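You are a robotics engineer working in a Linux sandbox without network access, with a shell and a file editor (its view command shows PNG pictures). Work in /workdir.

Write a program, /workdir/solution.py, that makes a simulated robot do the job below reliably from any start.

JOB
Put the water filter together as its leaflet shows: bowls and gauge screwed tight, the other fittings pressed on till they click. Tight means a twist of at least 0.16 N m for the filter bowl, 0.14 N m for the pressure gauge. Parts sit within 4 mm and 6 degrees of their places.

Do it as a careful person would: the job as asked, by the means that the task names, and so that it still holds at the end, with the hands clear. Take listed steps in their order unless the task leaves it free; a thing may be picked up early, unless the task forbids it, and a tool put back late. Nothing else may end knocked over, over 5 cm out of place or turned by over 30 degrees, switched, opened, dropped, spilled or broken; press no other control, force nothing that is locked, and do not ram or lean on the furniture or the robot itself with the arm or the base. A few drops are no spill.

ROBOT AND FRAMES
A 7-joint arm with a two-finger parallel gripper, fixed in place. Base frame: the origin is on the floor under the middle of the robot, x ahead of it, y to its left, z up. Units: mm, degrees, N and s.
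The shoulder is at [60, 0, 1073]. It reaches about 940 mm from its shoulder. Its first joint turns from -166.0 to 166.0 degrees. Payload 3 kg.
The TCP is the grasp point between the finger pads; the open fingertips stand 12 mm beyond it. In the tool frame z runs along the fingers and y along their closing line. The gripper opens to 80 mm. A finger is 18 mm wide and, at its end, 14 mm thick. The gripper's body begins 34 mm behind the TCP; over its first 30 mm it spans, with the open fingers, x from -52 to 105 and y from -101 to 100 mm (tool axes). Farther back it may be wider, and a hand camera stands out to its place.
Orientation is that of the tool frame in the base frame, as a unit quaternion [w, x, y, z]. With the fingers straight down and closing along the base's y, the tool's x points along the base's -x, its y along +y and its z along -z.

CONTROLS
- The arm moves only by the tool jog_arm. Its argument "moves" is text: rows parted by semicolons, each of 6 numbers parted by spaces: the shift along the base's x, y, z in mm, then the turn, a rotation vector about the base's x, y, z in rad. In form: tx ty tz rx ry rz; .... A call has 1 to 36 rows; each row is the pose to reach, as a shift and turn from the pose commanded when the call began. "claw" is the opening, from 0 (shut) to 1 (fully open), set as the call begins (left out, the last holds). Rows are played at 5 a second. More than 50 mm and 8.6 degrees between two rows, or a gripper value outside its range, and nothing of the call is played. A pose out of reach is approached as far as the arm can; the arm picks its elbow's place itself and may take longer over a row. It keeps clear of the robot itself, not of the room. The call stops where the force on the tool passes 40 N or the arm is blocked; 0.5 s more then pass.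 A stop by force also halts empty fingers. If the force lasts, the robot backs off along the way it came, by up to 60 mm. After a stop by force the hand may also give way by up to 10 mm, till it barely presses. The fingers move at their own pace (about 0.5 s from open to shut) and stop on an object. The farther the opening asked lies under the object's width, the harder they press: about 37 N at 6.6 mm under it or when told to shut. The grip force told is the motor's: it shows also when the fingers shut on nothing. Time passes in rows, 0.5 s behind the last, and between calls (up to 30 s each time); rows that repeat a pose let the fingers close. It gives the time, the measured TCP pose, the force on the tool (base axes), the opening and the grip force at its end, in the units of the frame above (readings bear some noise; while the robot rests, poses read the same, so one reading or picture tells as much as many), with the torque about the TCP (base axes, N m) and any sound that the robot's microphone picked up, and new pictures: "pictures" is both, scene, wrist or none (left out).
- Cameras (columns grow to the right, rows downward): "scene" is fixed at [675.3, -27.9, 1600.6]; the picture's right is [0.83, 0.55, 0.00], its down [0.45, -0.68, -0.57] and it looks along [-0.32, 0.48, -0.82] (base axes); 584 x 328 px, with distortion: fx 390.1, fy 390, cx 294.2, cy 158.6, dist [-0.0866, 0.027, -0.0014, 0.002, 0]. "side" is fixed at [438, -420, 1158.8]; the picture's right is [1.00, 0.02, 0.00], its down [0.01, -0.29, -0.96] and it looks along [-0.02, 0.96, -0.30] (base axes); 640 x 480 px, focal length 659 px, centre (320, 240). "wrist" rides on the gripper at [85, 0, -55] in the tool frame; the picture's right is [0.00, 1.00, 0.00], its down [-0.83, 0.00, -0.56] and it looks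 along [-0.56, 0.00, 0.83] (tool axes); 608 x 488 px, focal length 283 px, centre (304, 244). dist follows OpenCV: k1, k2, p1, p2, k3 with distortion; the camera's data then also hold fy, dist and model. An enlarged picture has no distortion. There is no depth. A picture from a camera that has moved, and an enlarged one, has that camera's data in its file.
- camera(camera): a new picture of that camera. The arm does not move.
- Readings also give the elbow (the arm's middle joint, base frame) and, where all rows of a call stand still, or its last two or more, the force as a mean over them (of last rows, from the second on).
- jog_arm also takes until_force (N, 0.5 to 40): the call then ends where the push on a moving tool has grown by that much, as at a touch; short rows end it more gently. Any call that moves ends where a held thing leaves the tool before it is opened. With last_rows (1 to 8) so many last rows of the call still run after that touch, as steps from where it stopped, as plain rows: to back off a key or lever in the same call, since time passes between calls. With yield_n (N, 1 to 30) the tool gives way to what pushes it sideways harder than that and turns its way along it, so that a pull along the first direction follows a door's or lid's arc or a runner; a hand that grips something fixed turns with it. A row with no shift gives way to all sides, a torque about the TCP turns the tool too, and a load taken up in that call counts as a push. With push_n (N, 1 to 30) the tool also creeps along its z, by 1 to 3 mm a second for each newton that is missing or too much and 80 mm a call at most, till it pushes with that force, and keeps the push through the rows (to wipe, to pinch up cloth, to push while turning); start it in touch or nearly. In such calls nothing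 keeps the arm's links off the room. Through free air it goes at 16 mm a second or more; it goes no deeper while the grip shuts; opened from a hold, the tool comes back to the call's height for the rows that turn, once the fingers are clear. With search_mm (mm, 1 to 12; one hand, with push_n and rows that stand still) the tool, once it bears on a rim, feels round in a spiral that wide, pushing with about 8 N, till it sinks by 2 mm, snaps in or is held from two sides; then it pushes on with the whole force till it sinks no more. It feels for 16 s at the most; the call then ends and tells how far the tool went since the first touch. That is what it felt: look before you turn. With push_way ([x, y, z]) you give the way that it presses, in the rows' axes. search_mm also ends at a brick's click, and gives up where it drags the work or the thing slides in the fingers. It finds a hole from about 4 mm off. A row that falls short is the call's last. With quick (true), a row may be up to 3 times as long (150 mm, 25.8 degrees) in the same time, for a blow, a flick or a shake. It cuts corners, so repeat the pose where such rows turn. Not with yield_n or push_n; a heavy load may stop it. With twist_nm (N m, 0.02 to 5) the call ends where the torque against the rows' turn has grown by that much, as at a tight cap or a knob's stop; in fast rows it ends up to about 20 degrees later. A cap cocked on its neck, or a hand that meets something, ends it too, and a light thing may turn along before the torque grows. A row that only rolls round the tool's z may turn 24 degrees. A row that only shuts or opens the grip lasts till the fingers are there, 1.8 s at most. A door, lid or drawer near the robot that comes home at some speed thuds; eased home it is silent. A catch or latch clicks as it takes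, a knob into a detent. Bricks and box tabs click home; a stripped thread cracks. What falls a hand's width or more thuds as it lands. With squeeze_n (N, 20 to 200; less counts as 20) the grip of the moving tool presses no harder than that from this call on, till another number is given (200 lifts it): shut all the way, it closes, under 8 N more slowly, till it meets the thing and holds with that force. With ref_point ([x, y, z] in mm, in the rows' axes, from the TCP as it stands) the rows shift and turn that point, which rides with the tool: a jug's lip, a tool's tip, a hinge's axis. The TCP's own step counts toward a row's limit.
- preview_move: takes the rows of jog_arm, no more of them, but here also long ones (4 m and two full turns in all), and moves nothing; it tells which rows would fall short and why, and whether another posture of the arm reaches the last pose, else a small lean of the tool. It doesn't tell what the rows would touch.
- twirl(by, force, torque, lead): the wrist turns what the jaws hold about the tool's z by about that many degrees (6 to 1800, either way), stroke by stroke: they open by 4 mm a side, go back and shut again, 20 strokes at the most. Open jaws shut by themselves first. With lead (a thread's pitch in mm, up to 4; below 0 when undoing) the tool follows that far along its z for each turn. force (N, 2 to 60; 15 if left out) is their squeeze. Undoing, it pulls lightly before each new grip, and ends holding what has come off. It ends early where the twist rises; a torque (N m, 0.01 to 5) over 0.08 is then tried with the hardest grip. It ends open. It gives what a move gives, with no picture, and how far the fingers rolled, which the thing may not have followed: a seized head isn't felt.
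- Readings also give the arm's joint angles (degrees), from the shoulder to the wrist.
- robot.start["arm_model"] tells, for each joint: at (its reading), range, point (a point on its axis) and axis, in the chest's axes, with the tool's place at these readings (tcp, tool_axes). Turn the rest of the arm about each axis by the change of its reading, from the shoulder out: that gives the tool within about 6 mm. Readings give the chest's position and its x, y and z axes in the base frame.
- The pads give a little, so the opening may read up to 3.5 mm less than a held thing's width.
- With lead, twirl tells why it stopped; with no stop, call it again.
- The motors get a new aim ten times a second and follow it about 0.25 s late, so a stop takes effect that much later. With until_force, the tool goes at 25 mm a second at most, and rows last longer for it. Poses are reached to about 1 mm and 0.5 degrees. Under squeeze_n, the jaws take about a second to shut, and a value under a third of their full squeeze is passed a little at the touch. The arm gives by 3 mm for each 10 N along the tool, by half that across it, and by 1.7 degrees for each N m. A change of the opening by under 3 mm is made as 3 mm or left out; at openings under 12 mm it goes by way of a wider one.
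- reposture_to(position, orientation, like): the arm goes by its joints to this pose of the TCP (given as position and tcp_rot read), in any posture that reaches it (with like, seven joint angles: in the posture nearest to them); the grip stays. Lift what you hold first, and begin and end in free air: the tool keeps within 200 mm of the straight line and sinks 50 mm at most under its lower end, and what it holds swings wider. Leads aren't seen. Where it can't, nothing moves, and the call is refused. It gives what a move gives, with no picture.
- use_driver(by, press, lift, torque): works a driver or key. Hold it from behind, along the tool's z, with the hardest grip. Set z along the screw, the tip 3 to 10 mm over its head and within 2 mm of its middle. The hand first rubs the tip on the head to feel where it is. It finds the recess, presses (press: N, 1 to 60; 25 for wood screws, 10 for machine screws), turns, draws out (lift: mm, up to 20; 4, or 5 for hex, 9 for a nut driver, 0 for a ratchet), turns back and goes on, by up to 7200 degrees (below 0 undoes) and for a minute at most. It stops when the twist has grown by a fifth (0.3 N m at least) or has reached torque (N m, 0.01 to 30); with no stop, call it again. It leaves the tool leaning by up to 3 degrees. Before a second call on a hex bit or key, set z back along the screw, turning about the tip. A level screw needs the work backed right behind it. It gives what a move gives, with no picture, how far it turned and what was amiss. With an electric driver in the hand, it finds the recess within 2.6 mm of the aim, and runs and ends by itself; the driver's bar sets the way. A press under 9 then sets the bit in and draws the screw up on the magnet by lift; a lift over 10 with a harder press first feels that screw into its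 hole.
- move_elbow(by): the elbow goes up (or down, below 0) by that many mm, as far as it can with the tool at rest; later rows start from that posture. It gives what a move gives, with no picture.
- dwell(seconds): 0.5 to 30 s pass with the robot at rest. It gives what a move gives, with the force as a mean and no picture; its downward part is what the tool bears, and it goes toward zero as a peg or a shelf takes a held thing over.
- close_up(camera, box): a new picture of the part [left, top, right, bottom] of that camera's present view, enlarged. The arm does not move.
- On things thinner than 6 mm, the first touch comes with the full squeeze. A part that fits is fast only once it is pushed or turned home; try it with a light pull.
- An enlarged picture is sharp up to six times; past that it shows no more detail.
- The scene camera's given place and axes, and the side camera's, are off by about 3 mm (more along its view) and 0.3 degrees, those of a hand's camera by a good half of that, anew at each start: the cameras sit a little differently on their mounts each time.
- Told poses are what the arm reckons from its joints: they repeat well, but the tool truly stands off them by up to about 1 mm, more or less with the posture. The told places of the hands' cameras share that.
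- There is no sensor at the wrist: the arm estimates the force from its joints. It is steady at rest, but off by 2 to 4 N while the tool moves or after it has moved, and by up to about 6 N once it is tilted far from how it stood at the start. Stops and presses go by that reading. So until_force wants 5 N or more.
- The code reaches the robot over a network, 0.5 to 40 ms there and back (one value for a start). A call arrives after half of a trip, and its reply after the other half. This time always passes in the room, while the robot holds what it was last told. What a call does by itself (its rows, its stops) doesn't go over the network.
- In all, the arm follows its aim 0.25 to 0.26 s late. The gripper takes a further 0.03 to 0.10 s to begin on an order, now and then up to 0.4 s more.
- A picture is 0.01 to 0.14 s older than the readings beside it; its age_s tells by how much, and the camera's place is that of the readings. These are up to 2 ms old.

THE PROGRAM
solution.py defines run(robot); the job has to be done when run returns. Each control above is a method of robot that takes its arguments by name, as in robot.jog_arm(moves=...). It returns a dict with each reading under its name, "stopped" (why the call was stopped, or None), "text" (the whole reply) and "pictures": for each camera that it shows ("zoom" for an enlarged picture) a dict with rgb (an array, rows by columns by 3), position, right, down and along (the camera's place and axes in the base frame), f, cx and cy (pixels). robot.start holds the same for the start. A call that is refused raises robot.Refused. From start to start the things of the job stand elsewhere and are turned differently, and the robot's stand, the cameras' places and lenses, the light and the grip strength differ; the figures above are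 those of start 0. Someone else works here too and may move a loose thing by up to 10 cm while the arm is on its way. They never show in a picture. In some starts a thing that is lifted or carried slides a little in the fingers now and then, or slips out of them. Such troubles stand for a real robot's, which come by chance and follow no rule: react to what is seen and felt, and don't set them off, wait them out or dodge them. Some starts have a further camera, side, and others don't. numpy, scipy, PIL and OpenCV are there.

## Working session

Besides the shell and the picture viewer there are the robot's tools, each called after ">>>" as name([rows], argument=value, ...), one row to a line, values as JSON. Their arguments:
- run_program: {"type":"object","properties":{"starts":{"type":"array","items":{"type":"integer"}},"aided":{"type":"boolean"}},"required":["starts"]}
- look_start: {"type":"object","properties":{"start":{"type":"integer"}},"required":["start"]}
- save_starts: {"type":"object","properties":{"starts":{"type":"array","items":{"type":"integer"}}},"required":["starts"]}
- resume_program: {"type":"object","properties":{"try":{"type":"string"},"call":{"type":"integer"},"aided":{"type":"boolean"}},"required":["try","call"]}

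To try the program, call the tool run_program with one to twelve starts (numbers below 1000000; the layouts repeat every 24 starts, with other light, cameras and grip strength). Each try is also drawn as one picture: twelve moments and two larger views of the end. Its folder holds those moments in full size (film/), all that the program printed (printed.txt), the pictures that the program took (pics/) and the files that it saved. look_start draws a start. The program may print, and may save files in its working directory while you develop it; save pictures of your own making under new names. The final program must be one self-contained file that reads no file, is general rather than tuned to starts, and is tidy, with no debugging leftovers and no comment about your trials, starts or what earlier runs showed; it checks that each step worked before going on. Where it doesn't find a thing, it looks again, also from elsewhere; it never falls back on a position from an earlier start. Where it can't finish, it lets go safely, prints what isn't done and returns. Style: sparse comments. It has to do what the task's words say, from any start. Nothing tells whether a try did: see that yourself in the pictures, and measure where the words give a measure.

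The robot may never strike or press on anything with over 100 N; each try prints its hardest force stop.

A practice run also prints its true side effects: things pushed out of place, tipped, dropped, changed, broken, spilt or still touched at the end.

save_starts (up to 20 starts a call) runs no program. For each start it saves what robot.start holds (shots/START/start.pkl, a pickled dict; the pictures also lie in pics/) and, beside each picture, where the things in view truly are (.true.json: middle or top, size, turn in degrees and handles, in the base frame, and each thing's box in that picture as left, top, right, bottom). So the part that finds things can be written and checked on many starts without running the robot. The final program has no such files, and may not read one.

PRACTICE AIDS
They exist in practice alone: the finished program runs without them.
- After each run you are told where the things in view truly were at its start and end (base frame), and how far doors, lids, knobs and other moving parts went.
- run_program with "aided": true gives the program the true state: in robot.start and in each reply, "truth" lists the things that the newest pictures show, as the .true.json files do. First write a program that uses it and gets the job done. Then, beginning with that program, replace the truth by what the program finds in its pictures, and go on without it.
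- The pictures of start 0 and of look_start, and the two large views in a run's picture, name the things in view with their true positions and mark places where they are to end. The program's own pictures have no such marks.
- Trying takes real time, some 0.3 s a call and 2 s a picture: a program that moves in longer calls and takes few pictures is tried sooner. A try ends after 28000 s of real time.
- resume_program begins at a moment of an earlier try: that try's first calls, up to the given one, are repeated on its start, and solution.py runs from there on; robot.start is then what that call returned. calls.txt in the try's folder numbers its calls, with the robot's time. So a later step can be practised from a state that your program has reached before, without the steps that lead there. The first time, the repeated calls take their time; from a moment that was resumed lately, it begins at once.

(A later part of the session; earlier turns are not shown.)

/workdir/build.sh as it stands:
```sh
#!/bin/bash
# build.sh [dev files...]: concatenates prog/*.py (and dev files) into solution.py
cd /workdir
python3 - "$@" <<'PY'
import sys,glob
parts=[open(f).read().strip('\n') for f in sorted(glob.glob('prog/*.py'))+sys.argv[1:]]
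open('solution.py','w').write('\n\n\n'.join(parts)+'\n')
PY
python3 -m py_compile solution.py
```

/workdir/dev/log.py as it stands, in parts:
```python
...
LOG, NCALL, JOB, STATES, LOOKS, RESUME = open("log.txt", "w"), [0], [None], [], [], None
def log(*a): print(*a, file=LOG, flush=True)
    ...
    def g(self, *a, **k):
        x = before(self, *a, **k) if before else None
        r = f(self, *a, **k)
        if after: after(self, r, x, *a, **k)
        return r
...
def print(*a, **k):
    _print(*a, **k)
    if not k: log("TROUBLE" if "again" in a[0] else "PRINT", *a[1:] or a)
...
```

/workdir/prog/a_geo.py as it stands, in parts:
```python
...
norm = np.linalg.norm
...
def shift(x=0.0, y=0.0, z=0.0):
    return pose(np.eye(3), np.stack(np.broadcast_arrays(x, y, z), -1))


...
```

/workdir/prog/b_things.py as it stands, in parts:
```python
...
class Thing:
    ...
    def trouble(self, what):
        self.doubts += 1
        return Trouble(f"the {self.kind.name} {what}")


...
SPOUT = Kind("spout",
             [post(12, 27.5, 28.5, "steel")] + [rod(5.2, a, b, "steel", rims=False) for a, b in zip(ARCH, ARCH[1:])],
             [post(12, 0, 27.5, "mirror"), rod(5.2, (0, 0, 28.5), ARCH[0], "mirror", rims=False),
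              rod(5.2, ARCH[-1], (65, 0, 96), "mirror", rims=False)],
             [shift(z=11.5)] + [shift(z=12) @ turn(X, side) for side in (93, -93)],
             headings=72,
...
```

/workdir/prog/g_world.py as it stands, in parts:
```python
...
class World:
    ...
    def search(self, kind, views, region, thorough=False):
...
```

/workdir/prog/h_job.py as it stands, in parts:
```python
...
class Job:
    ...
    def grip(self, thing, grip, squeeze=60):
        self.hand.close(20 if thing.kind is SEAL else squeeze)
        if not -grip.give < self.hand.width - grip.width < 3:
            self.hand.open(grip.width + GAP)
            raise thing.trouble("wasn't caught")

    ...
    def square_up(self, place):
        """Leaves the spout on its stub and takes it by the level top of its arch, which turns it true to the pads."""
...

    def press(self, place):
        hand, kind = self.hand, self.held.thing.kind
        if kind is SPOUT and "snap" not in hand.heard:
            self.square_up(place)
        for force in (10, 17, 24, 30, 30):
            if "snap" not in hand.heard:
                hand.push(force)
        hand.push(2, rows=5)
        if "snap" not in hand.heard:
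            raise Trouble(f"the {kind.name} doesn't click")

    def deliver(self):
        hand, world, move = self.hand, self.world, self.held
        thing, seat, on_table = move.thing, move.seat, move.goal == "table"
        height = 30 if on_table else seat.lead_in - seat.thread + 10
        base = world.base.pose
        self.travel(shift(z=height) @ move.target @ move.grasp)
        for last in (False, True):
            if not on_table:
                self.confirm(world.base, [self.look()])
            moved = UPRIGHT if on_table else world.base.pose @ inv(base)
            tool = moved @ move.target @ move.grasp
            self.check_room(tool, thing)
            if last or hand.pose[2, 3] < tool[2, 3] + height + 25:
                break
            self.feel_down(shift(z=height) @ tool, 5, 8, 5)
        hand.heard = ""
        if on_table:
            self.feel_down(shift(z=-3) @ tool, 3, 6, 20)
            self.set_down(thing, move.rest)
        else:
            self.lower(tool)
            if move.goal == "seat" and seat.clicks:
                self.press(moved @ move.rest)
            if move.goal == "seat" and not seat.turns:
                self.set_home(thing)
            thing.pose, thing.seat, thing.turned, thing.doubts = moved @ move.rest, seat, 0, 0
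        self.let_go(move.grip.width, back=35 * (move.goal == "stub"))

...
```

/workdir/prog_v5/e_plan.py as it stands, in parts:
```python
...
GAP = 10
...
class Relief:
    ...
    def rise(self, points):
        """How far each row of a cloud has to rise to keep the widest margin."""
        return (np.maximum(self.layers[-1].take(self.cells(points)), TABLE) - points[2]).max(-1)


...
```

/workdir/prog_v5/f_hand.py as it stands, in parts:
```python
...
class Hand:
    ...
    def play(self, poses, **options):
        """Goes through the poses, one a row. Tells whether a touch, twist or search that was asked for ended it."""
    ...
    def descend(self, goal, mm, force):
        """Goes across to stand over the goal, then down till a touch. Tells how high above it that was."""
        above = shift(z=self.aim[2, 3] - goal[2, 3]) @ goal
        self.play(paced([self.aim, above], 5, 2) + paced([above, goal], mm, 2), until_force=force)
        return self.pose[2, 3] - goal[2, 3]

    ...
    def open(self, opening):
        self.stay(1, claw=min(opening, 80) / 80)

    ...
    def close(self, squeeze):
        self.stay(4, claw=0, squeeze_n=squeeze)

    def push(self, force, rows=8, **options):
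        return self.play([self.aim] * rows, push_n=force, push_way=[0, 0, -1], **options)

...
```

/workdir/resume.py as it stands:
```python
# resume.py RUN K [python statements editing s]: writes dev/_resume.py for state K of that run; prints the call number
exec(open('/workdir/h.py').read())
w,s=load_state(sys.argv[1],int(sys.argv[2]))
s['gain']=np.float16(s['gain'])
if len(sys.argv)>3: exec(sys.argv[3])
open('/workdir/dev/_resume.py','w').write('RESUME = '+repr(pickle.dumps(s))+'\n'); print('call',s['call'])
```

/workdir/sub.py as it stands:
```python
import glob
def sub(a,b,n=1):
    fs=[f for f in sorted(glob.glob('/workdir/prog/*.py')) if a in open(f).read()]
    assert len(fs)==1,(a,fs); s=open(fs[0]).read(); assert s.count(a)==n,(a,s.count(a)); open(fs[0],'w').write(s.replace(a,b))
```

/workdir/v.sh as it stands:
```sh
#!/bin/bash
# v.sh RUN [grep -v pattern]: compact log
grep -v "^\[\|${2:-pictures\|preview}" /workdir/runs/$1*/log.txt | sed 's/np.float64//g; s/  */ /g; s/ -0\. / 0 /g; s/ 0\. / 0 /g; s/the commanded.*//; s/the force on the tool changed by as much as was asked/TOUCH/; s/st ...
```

```bash
cd /workdir && W=190 ./v.sh 048_start208 | awk '/#537 /{p=1} p' | head -16 | sed 's/ q\[[^]]*\]//' | cut -c1-150; python3 - <<'E'
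import glob,re,collections
# at which force did each fitting snap, and how often none
st=collections.defaultdict(collections.Counter); fails=[]
for f in sorted(glob.glob('/workdir/runs/0[2-5]*/log.txt')):
    kind=None; rows=[]
    for l in open(f):
        if l.startswith('deliver'): kind=' '.join(l.split()[1:-1]); n=0
        if 'snap' in l and kind:
            m=re.search(r"push_n': (\d+)",l); 
            st[kind][(m[1] if m else 'descend')+('s' if 'search' in l else '')]+=1
        if "doesn't click" in l: fails.append((f.split('/')[3],kind))
for k,v in st.items(): print(k,dict(v))
print(fails)
E
```

```text
 #537 n4 {claw: 0 squeeze_n: 60} p[281.5 483.3 752.1] F[0.3 -1.6 2.3] w29.5 g40 
deliver tap knob seat
 #539 n9 {} p[429.5 497.1 857.4] F[0.5 1.7 -0.7] w29.5 g40 
 base True score 0.70 share 0.36 moved [0.3 2.3 0 ] 0.0 err [0.3 0.7 0 ] tilt 0.0/0 yaw -43.2/-43.0
 #541 n11 {uf: 8} p[429.1 501.3 809.1] F[1.5 -1.1 1.4] w29.5 g40 
 base True score 0.58 share 0.23 moved [0.1 0.3 0 ] 0.1 err [0.4 1. 0 ] tilt 0.0/0 yaw -43.1/-43.0
 in hand: err [ 1. 1.1 -0.1] tilt 0.5/0 yaw 46.8/167.0
 #543 n10 {uf: 6} p[430.0 500.6 785.8] F[1.3 0.3 2.4] w29.4 g40 row 10: TOUCH; 
 #544 n8 {push_n: 10} p[429.7 500.8 785.6] F[2.1 -1.5 10.1] w29.4 g40 
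 #545 n8 {push_n: 17} p[429.7 500.8 785.5] F[0.0 -3.9 16.2] w29.4 g40 
 #546 n8 {push_n: 24} p[429.8 500.8 785.4] F[-0.9 -6.6 23.8] w29.4 g40 
 #547 n8 {push_n: 30} p[430.0 499.9 784.2] F[-3.1 -7.0 30.2] w29.4 g40 heard: snap
 #548 n5 {push_n: 2} p[430.1 500.0 784.2] F[0.8 0.2 1.3] w29.4 g40 
 #549 n1 {claw: 0.5} p[430.1 500.0 784.3] F[0.6 0.7 0.8] w40.4 g0 
 #550 n3 {} p[430.0 499.5 843.4] F[1.8 0.9 0.6] w40.4 g0 
 base True score 0.66 share 0.33 moved [-0. 0.1 0 ] 0.1 err [0.4 1.1 0 ] tilt 0.0/0 yaw -43.3/-43.0
tap knob {'24': 21, '30': 17, '17': 5}
drain cap {'30': 13, '24': 24, '17': 7}
inlet elbow {'24': 26, '30': 9, '17': 5}
spout {'24': 12, '17': 18, '10s': 4, '10': 5, '30': 1}
[('048_start208', 'tap knob'), ('048_start208', 'tap knob')]
```

```bash
cd /workdir && python3 - <<'E'
from sub import sub
sub('''        for force in (10, 17, 24, 30, 30):
            if "snap" not in hand.heard:
                hand.push(force)
''','''        for force in (10, 17, 24, 30, 34, 38):
            if "snap" not in hand.heard:
                hand.bear_down(force)
''')
sub('''    def skin(self, load=()):''','''    def bear_down(self, force):
        """Presses down. What push_n doesn't give comes from the arm's spring of 3 mm for each 10 N."""
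        self.push(min(force, 30))
        if force > 30:
            with suppress(Trouble):
                self.play(list(shift(z=np.interp(range(8), (0, 4), (0, 0.3 * (30 - force)))) @ self.aim))

    def skin(self, load=()):''')
E
grep -n "^\[.*call 458" runs/048_start208/log.txt
```

```text
577:[48] call 458 cpu 207
```

```bash
cd /workdir && python3 resume.py 048_start208 48 && cat > dev/x.py <<'E'
_fill = Job.fill_seat
def fill(job):
    _fill(job); return False
Job.fill_seat = fill
E
./build.sh dev/log.py dev/_resume.py dev/x.py
```

```text
call 458
```

>>> resume_program(try="048_start208", call=458, aided=true)

```text
start 208: the program ran to its end; ended at 1066 s after 20 calls; force stops 0; side effects: none; picture: runs/052_start208/film.png
truly, at the start (base frame, mm): filter base middle [424.0, 573.0, 770.0], turned -45.0 degrees; cartridge seal middle [337.0, 817.0, 736.0], turned -101.0 degrees; sediment cartridge middle [177.0, 685.0, 777.0], turned -98.0 degrees; cartridge seal middle [227.0, 429.0, 736.0], turned -46.0 degrees; carbon cartridge middle [296.0, 695.0, 777.0], turned -61.0 degrees; cartridge seal middle [520.0, 662.0, 736.0], turned 39.0 degrees; ceramic cartridge middle [153.0, 508.0, 777.0], turned -87.0 degrees; filter bowl middle [451.0, 385.0, 758.0], turned -48.0 degrees; filter bowl middle [315.0, 488.0, 758.0], turned -53.0 degrees; filter bowl middle [638.0, 526.0, 758.0], turned 99.0 degrees; inlet elbow middle [158.0, 595.0, 740.0], turned 25.0 degrees; pressure gauge middle [115.0, 642.0, 744.0], turned 170.0 degrees; drain cap middle [354.0, 383.0, 740.0], turned 139.0 degrees; tap knob middle [287.0, 345.0, 742.0], turned -32.0 degrees; filter spout middle [412.0, 275.0, 815.0], turned -51.0 degrees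; spout holder middle [410.0, 278.0, 743.0], turned -51.0 degrees
truly, at the end (base frame, mm): filter base middle [422.0, 568.0, 770.0], turned -43.0 degrees; cartridge seal middle [502.0, 528.0, 784.0], turned 6.0 degrees; sediment cartridge middle [378.0, 645.0, 837.0], turned -50.0 degrees; cartridge seal middle [439.0, 587.0, 784.0], turned -90.0 degrees; carbon cartridge middle [439.0, 587.0, 837.0], turned -149.0 degrees; cartridge seal middle [378.0, 645.0, 784.0], turned 147.0 degrees; ceramic cartridge middle [501.0, 529.0, 837.0], turned -55.0 degrees; filter bowl middle [378.0, 645.0, 828.0], turned -88.0 degrees; filter bowl middle [440.0, 587.0, 828.0], turned 32.0 degrees; filter bowl middle [502.0, 528.0, 828.0], turned -28.0 degrees; inlet elbow middle [158.0, 595.0, 740.0], turned 25.0 degrees; pressure gauge middle [355.0, 573.0, 776.0], turned 21.0 degrees; drain cap middle [393.0, 537.0, 772.0], turned -70.0 degrees; tap knob middle [431.0, 502.0, 774.0], turned -164.0 degrees; filter spout middle [412.0, 275.0, 815.0], turned -51.0 degrees; spout holder middle [410.0, 278.0, 743.0], turned -51.0 degrees
Not done: inlet elbow, spout
```

```bash
cd /workdir && W=190 ./v.sh 052_start208 | head -24 | sed 's/ q\[[^]]*\]//' | cut -c1-150
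```

```text
deliver tap knob seat
 #460 n24 {} p[430.5 501.3 866.2] F[0.0 0.0 1.2] w29.7 g40 
 base True score 0.75 share 0.36 moved [0.1 0.2 0 ] 0.1 err [-0. 0.9 0 ] tilt 0.0/0 yaw -43.4/-43.0
 #462 n14 {uf: 8} p[430.7 502.0 804.7] F[1.2 0.1 0.7] w29.7 g40 
 base True score 0.67 share 0.22 moved [ 0.1 -0.3 0 ] 0.1 err [0. 0.6 0 ] tilt 0.0/0 yaw -43.2/-43.0
 in hand: err [ 0.1 0.8 -0.7] tilt 0.2/0 yaw 61.8/-164.0
 #464 n10 {uf: 6} p[430.6 501.5 781.9] F[2.6 -0.3 3.4] w29.7 g40 row 10: TOUCH; 
 #465 n8 {push_n: 10} p[430.8 501.6 781.8] F[0.7 -2.7 10.5] w29.7 g40 
 #466 n8 {push_n: 17} p[430.9 501.6 781.7] F[-0.9 -4.9 16.7] w29.7 g40 
 #467 n8 {push_n: 24} p[430.9 501.5 781.6] F[-0.7 -6.7 23.9] w29.7 g40 
 #468 n8 {push_n: 30} p[431.0 501.5 781.4] F[-2.1 -8.3 29.9] w29.7 g40 
 #469 n8 {push_n: 30} p[431.0 501.3 780.5] F[-4.4 -9.0 30.8] w29.7 g40 heard: snap
 #470 n8 {} p[431.1 501.4 780.5] F[-4.8 -9.6 32.5] w29.7 g40 
 #471 n5 {push_n: 2} p[431.1 501.4 780.5] F[2.1 -0.9 0.1] w29.7 g40 
 #472 n1 {claw: 0.5} p[430.2 501.7 780.9] F[2.5 0.0 1.8] w39.7 g0 
 #473 n3 {} p[430.6 500.9 840.2] F[1.6 0.7 0.3] w39.7 g0 
 base True score 0.73 share 0.33 moved [0. 0.4 0 ] 0.1 err [0.1 1. 0 ] tilt 0.0/0 yaw -43.3/-43.0
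 fit seat tap knob score 0.88>0.88 share 0.35 by [0.2 0.2 0.2] [-0. 0.1 0 ] err [0.3 0.8 0.1] tilt 0.1/0 yaw -43.3/-164.0
 #475 n1 {claw: 0.62} p[430.7 501.3 840.4] F[1.6 0.9 0.5] w49.7 g0 
 #476 n3 {} p[430.6 501.0 901.5] F[2.6 1.5 -0.3] w49.7 g0 
 #477 n8 {} p[430.5 501.2 1060.4] F[0.8 0.7 -0.5] w49.7 g0 
 #478 n1 {position: [431.1 501.4 1110.0] like: [53.48300604659047 11.835691696934818 0.0 97.34674418830573 0.032154226557919476 70.87233927141467 -0.0
PRINT Not done: inlet elbow spout
```

```bash
cd /workdir && python3 - <<'E'
from sub import sub
sub('''        for force in (10, 17, 24, 30, 34, 38):
            if "snap" not in hand.heard:
                hand.bear_down(force)
''','''        for force in (10, 17, 24, 30, 30):
            if "snap" not in hand.heard:
                hand.push(force)
        # Past the greatest push_n, the arm's own spring adds some 3 N for each mm.
        with suppress(Trouble):
            for _ in range(4):
                if "snap" not in hand.heard and norm(hand.reading["ft_force"]) < 37:
                    hand.play([shift(z=-1) @ hand.aim] * 5)
''')
sub('''    def bear_down(self, force):
        """Presses down. What push_n doesn't give comes from the arm's spring of 3 mm for each 10 N."""
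        self.push(min(force, 30))
        if force > 30:
            with suppress(Trouble):
                self.play(list(shift(z=np.interp(range(8), (0, 4), (0, 0.3 * (30 - force)))) @ self.aim))

''','')
E
cat >> dev/x.py <<'E'
_call2 = Hand.call
def deaf(h, control, **k):
    r = _call2(h, control, **k)
    if NCALL[0] < 473: h.heard = ""
    else: h.heard = "snap"
    return r
Hand.call = deaf
E
./build.sh dev/log.py dev/_resume.py dev/x.py
```

```text
(no output)
```

>>> resume_program(try="048_start208", call=458, aided=true)

```text
start 208: the program ran to its end; ended at 1074 s after 23 calls; force stops 0; side effects: none; picture: runs/053_start208/film.png
truly, at the start (base frame, mm): filter base middle [424.0, 573.0, 770.0], turned -45.0 degrees; cartridge seal middle [337.0, 817.0, 736.0], turned -101.0 degrees; sediment cartridge middle [177.0, 685.0, 777.0], turned -98.0 degrees; cartridge seal middle [227.0, 429.0, 736.0], turned -46.0 degrees; carbon cartridge middle [296.0, 695.0, 777.0], turned -61.0 degrees; cartridge seal middle [520.0, 662.0, 736.0], turned 39.0 degrees; ceramic cartridge middle [153.0, 508.0, 777.0], turned -87.0 degrees; filter bowl middle [451.0, 385.0, 758.0], turned -48.0 degrees; filter bowl middle [315.0, 488.0, 758.0], turned -53.0 degrees; filter bowl middle [638.0, 526.0, 758.0], turned 99.0 degrees; inlet elbow middle [158.0, 595.0, 740.0], turned 25.0 degrees; pressure gauge middle [115.0, 642.0, 744.0], turned 170.0 degrees; drain cap middle [354.0, 383.0, 740.0], turned 139.0 degrees; tap knob middle [287.0, 345.0, 742.0], turned -32.0 degrees; filter spout middle [412.0, 275.0, 815.0], turned -51.0 degrees; spout holder middle [410.0, 278.0, 743.0], turned -51.0 degrees
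truly, at the end (base frame, mm): filter base middle [422.0, 568.0, 770.0], turned -43.0 degrees; cartridge seal middle [502.0, 528.0, 784.0], turned 6.0 degrees; sediment cartridge middle [378.0, 645.0, 837.0], turned -50.0 degrees; cartridge seal middle [439.0, 587.0, 784.0], turned -90.0 degrees; carbon cartridge middle [439.0, 587.0, 837.0], turned -149.0 degrees; cartridge seal middle [378.0, 645.0, 784.0], turned 147.0 degrees; ceramic cartridge middle [501.0, 529.0, 837.0], turned -55.0 degrees; filter bowl middle [378.0, 645.0, 828.0], turned -88.0 degrees; filter bowl middle [440.0, 587.0, 828.0], turned 32.0 degrees; filter bowl middle [502.0, 528.0, 828.0], turned -28.0 degrees; inlet elbow middle [158.0, 595.0, 740.0], turned 25.0 degrees; pressure gauge middle [355.0, 573.0, 776.0], turned 21.0 degrees; drain cap middle [393.0, 537.0, 772.0], turned -70.0 degrees; tap knob middle [431.0, 502.0, 774.0], turned -163.0 degrees; filter spout middle [412.0, 275.0, 815.0], turned -51.0 degrees; spout holder middle [410.0, 278.0, 743.0], turned -51.0 degrees
Not done: inlet elbow, spout
```

```bash
cd /workdir && W=190 ./v.sh 053_start208 | head -24 | sed 's/ q\[[^]]*\]//' | cut -c1-150 | tail -17
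```

```text
 #465 n8 {push_n: 10 search_mm: 5} p[430.7 500.7 781.7] F[2.3 0.6 1.7] w29.7 g40 row 8: it sank and bears again or is held from two sides; 
 #466 n8 {push_n: 10} p[431.0 501.0 781.5] F[0.6 -0.5 10.3] w29.7 g40 
 #467 n8 {push_n: 17} p[431.1 501.4 781.8] F[-1.1 -2.4 16.4] w29.7 g40 
 #468 n8 {push_n: 24} p[431.1 501.4 781.6] F[-3.1 -5.5 24.2] w29.7 g40 
 #469 n8 {push_n: 30} p[431.1 501.3 780.4] F[-3.7 -6.1 28.3] w29.7 g40 heard: snap
 #470 n8 {push_n: 30} p[431.1 501.4 780.3] F[-4.5 -6.6 30.6] w29.7 g40 
 #471 n5 {} p[431.1 501.4 780.2] F[-4.9 -7.4 32.3] w29.7 g40 
 #472 n5 {} p[431.1 501.8 778.3] F[-4.5 -4.9 30.3] w29.7 g40 
 #473 n5 {} p[431.1 501.8 778.3] F[-5.1 -5.7 31.4] w29.7 g41 
 #474 n5 {push_n: 2} p[431.1 501.8 778.3] F[2.3 4.0 1.8] w29.7 g40 
 #475 n1 {claw: 0.5} p[431.0 500.9 778.0] F[2.1 1.1 0.6] w39.7 g0 
 #476 n3 {} p[430.6 500.0 837.5] F[0.9 1.2 0.0] w39.7 g0 
 base True score 0.71 share 0.32 moved [ 0.2 -0.3 0 ] 0.2 err [0. 0.7 0 ] tilt 0.0/0 yaw -43.4/-43.0
 fit seat tap knob score 0.88>0.88 share 0.35 by [ 0 -0.1 0.4] [ 0 0 -0.] err [-0.1 0.4 0.3] tilt 0.0/0 yaw -43.4/-163.0
 #478 n1 {claw: 0.62} p[430.8 500.3 837.7] F[1.2 1.2 0.2] w49.7 g0 
 #479 n3 {} p[430.6 500.1 898.2] F[1.2 1.2 0.7] w49.7 g0 
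 #480 n9 {} p[430.8 500.2 1061.0] F[-0.4 0.3 -0.9] w49.7 g0 
```

```bash
cd /workdir && python3 - <<'E'
import glob,re,collections
import numpy as np
out=collections.defaultdict(dict); G={}
for f in sorted(glob.glob('/workdir/runs/0[2-4]*/log.txt')):
    kind=None; run=f.split('/')[3]; seq=[]
    for l in open(f):
        if l.startswith('deliver'): kind=l.split()[-2]; seq=[]
        if l.startswith('take'): 
            m=re.search(r'lean (\d+),(\d+)',l); lean=m[2] if m else '?'
        m=re.search(r"push_n': (\d+)\} p\[(.*?)\] F\[(.*?)\].* g(\d+)",l)
        if m and kind in('knob','cap','elbow','spout') and m[1]!='2':
            z=float(m[2].split(',')[2]); seq.append((int(m[1]),z))
            if 'snap' in l:
                out[run][kind]=f"{m[1]}{'+' if len(seq)>4 else ''}/{lean}/{seq[0][1]-z:.1f}"; G[run]=m[4]
for r,v in out.items(): print(r,'g',G[r],' '.join(f'{k}:{x}' for k,x in v.items()))
E
```

```text
035_start76 g 43 cap:17/22/0.9 knob:24/15/1.3 elbow:30/22/0.8 spout:10/0/0.0
035_start83 g 38 cap:24/22/1.3 knob:24/14/1.1 elbow:24/22/1.1 spout:17/0/1.3
037_start85 g 36 cap:24/22/0.9 knob:30/22/1.1 elbow:24/22/1.1 spout:17/0/1.1
037_start86 g 32 cap:24/29/1.1 knob:24/14/1.6 elbow:24/22/1.3 spout:17/0/1.0
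037_start88 g 49 cap:24/22/1.1 knob:24/15/1.2 elbow:30/22/1.2 spout:17/0/1.0
037_start89 g 32 cap:30/29/1.1 knob:17/14/1.2 elbow:17/22/1.0 spout:17/7/0.9
037_start90 g 38 cap:30/22/1.2 knob:17/14/1.0 elbow:24/22/1.0 spout:17/0/1.6
037_start93 g 45 cap:17/30/0.6 knob:30/15/1.2 elbow:24/15/1.0 spout:17/0/1.2
037_start95 g 39 cap:17/22/1.0 knob:30/22/1.0 elbow:30/22/1.3 spout:17/15/2.2
039_start100 g 42 cap:17/22/0.9 knob:17/15/1.4
039_start99 g 50 cap:30/22/1.4 knob:24/15/1.3 elbow:24/22/0.9 spout:30/0/1.0
044_start103 g 36 cap:24/22/1.1 knob:30/14/1.2 elbow:24/22/1.0 spout:10/0/0.0
044_start209 g 43 cap:30/29/1.2 knob:24/14/1.1 elbow:30/22/1.3 spout:17/7/0.8
044_start218 g 40 cap:24/22/1.0 knob:17/14/1.1 elbow:17/22/0.8 spout:24/7/1.1
044_start227 g 45 cap:24/22/1.3 knob:30/14/0.7 elbow:30/22/1.1 spout:17/0/0.8
044_start234 g 46 cap:30/22/2.3 knob:30/14/1.4 elbow:24/22/1.2 spout:17/0/2.4
044_start239 g 46 cap:30/22/1.7 knob:24/22/1.1 elbow:30/22/1.1 spout:10/0/0.0
047_start234 g 46 spout:17/0/1.3
048_start110 g 37 cap:17/22/1.2 knob:30/14/1.8 elbow:24/22/1.1 spout:24/0/1.6
048_start113 g 39 cap:24/22/1.4 knob:30/14/1.1 elbow:24/22/1.3 spout:17/7/0.6
048_start116 g 36 cap:17/22/0.8 knob:30/14/1.3
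048_start118 g 33 cap:30/22/3.9 knob:24/14/1.0 elbow:24/22/0.9 spout:17/7/1.1
048_start208 g 40 cap:30/22/1.7 knob:30/22/1.4 elbow:24/22/1.2 spout:24/0/1.6
048_start211 g 38 cap:24/22/1.2 knob:30/14/1.2 elbow:30/29/1.1 spout:24/0/1.7
048_start222 g 33 cap:24/22/1.4 knob:24/15/1.0 elbow:24/22/1.0 spout:17/0/1.3
```

```bash
cd /workdir && python3 - <<'E'
from sub import sub
import re
s=open('prog/h_job.py').read()
a=s.index('    def press(self, place):'); b=s.index('    def deliver(self):')
s=s[:a]+'''    def press(self, place):
        """Presses the held thing home, and with the shut fingertips on its top if the pinch doesn't do it."""
        hand, move = self.hand, self.held
        if move.thing.kind is SPOUT and "snap" not in hand.heard:
            self.square_up(place)
        if hand.click():
            return
        self.held, move.thing.pose, move.thing.seat = None, place, move.seat
        hand.open(move.grip.width + GAP)
        hand.rise(40)
        hand.close(20)
        hand.descend(shift(z=-40) @ hand.aim, 3, 6)
        if not hand.click():
            raise move.thing.trouble("doesn't click")

'''+s[b:]
open('prog/h_job.py','w').write(s)
sub('''    def skin(self, load=()):''','''    def click(self):
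        """Presses down harder and harder, and tells whether a click came."""
        for force in (10, 17, 24, 30):
            if "snap" not in self.heard:
                self.push(force)
        # Past the greatest push_n, the arm's own spring adds some 3 N for each mm.
        with suppress(Trouble):
            for _ in range(4):
                if "snap" not in self.heard and norm(self.reading["ft_force"]) < 37:
                    self.play([shift(z=-1) @ self.aim] * 5)
        self.push(2, rows=5)
        return "snap" in self.heard

    def skin(self, load=()):''')
E
cat > dev/x.py <<'E'
# the pinch is never tried: every fitting is clicked by the fingertips
_click = Hand.click
def click(h):
    if h.width > 5:
        h.push(8); h.push(2, rows=5); return "snap" in h.heard
    return _click(h)
Hand.click = click
E
./build.sh dev/log.py dev/_resume.py dev/x.py
```

```text
(no output)
```

>>> resume_program(try="048_start208", call=458, aided=true)

```text
start 208: the program ran to its end; ended at 1224 s after 102 calls; force stops 0; side effects: none; picture: runs/054_start208/film.png
truly, at the start (base frame, mm): filter base middle [424.0, 573.0, 770.0], turned -45.0 degrees; cartridge seal middle [337.0, 817.0, 736.0], turned -101.0 degrees; sediment cartridge middle [177.0, 685.0, 777.0], turned -98.0 degrees; cartridge seal middle [227.0, 429.0, 736.0], turned -46.0 degrees; carbon cartridge middle [296.0, 695.0, 777.0], turned -61.0 degrees; cartridge seal middle [520.0, 662.0, 736.0], turned 39.0 degrees; ceramic cartridge middle [153.0, 508.0, 777.0], turned -87.0 degrees; filter bowl middle [451.0, 385.0, 758.0], turned -48.0 degrees; filter bowl middle [315.0, 488.0, 758.0], turned -53.0 degrees; filter bowl middle [638.0, 526.0, 758.0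], turned 99.0 degrees; inlet elbow middle [158.0, 595.0, 740.0], turned 25.0 degrees; pressure gauge middle [115.0, 642.0, 744.0], turned 170.0 degrees; drain cap middle [354.0, 383.0, 740.0], turned 139.0 degrees; tap knob middle [287.0, 345.0, 742.0], turned -32.0 degrees; filter spout middle [412.0, 275.0, 815.0], turned -51.0 degrees; spout holder middle [410.0, 278.0, 743.0], turned -51.0 degrees
truly, at the end (base frame, mm): filter base middle [422.0, 568.0, 770.0], turned -43.0 degrees; cartridge seal middle [502.0, 528.0, 784.0], turned 6.0 degrees; sediment cartridge middle [378.0, 645.0, 837.0], turned -50.0 degrees; cartridge seal middle [439.0, 587.0, 784.0], turned -90.0 degrees; carbon cartridge middle [439.0, 587.0, 837.0], turned -149.0 degrees; cartridge seal middle [378.0, 645.0, 784.0], turned 147.0 degrees; ceramic cartridge middle [501.0, 529.0, 837.0], turned -55.0 degrees; filter bowl middle [378.0, 645.0, 828.0], turned -88.0 degrees; filter bowl middle [440.0, 587.0, 828.0], turned 32.0 degrees; filter bowl middle [502.0, 528.0, 828.0], turned -28.0 degrees; inlet elbow middle [313.0, 613.0, 778.0], turned -43.0 degrees; pressure gauge middle [355.0, 573.0, 776.0], turned 21.0 degrees; drain cap middle [393.0, 537.0, 772.0], turned -70.0 degrees; tap knob middle [431.0, 502.0, 774.0], turned -164.0 degrees; filter spout middle [491.0, 446.0, 836.0], turned -42.0 degrees; spout holder middle [410.0, 278.0, 743.0], turned -51.0 degrees
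The filter is put together.
```

```bash
cd /workdir && W=190 ./v.sh 054_start208 | grep "push_n\|take\|TROUB\|fit seat\| n5 \|uf: 6" | sed 's/ q\[[^]]*\]//' | cut -c1-130
```

```text
 #464 n10 {uf: 6} p[429.9 501.7 790.8] F[2.7 0.0 1.0] w29.7 g40 row 8: TOUCH; 
 #465 n8 {push_n: 10 search_mm: 5} p[430.8 500.6 781.7] F[2.2 0.5 2.3] w29.7 g40 row 8: it sank and bears again or is held from tw
 #466 n8 {push_n: 8} p[431.0 500.8 781.6] F[0.9 0.2 7.5] w29.7 g40 
 #467 n5 {push_n: 2} p[431.0 500.8 781.8] F[2.0 -0.4 1.9] w29.7 g40 
 #471 n14 {uf: 6} p[430.8 500.7 801.5] F[1.0 0.9 1.7] w0.0 g31 row 9: TOUCH; 
 #472 n8 {push_n: 10} p[430.8 500.9 801.4] F[-0.8 -1.3 9.3] w0.0 g31 
 #473 n8 {push_n: 17} p[430.8 500.9 801.3] F[-2.6 -3.5 16.8] w0.0 g31 
 #474 n8 {push_n: 24} p[430.8 500.9 801.2] F[-4.0 -5.2 22.7] w0.0 g31 
 #475 n8 {push_n: 30} p[430.4 500.6 800.1] F[-5.7 -6.7 30.2] w0.0 g31 heard: snap
 #476 n5 {push_n: 2} p[430.3 500.6 800.2] F[1.2 2.6 1.0] w0.0 g31 
 fit seat tap knob score 0.89>0.89 share 0.38 by [0.3 0.1 0.2] [-0. 0.1 0 ] err [0.1 1.3 0.1] tilt 0.1/0 yaw -43.3/-164.0
take inlet elbow at [157.3 593.4 740. ] -> table cost 10.9 lean 2252 grip 5
 #488 n16 {uf: 6} p[187.2 534.8 756.2] F[0.6 -0.5 1.0] w36.6 g40 row 16: TOUCH; 
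 #495 n5 {} p[172.6 596.3 1099.0] F[1.3 0.5 1.0] w47.6 g0 
take inlet elbow at [184.3 536.5 746. ] -> seat cost 2.9 lean 2222 grip 1
 #514 n10 {uf: 6} p[312.5 612.6 786.5] F[1.3 0.0 1.2] w38.0 g39 row 10: TOUCH; 
 #515 n8 {push_n: 8} p[312.6 613.1 786.4] F[0.6 -0.9 8.1] w38.0 g40 
 #516 n5 {push_n: 2} p[312.6 613.0 786.4] F[1.5 0.6 2.4] w38.0 g40 
 #520 n14 {uf: 6} p[311.9 613.3 809.8] F[0.7 0.2 1.7] w0.0 g26 row 8: TOUCH; 
 #521 n8 {push_n: 10} p[312.0 613.3 809.7] F[-0.1 -0.2 8.2] w0.0 g25 
 #522 n8 {push_n: 17} p[311.9 613.5 809.5] F[-1.0 -2.1 17.6] w0.0 g26 
 #523 n8 {push_n: 24} p[311.7 613.3 808.3] F[-3.9 -4.4 24.0] w0.0 g26 heard: snap
 #524 n5 {push_n: 2} p[312.4 612.5 808.6] F[0.4 -0.2 1.0] w0.0 g26 
 fit seat inlet elbow score 0.78>0.83 share 0.35 by [0.2 0.1 0.3] [-0. 0.2 -0.3] err [0.5 0.7 0.3] tilt 0.2/0 yaw 136.5/-43.0
take spout at [411.3 274. 814.4] -> seat cost 0.0 lean 00 grip 1
 #540 n12 {uf: 6} p[472.1 461.9 892.8] F[0.3 1.0 0.7] w9.4 g40 
 #544 n8 {push_n: 8} p[485.8 451.5 905.2] F[-1.1 -0.6 8.4] w9.0 g40 
 #545 n5 {push_n: 2} p[485.7 451.5 905.3] F[-0.6 0.9 2.8] w9.0 g40 
 #549 n14 {uf: 6} p[485.3 451.1 919.6] F[0.1 0.6 0.4] w0.0 g22 row 10: TOUCH; 
 #550 n8 {push_n: 10} p[485.9 451.7 919.3] F[-1.9 -1.5 10.3] w0.0 g23 
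 #551 n8 {push_n: 17} p[486.5 451.6 918.5] F[0.1 -1.5 16.7] w0.0 g23 
 #552 n8 {push_n: 24} p[487.6 451.6 917.8] F[-2.0 -3.5 23.9] w0.0 g23 heard: snap
 #553 n5 {push_n: 2} p[485.3 451.6 918.3] F[0.5 -0.9 3.0] w0.0 g22 
 fit seat spout score 0.44>0.56 share 0.48 by [-0.2 -0.3 -0.1] [-0.5 0 0.2] err [-1.7 1.1 -1.1] tilt 0.5/0 yaw -43.0/-42.0
```

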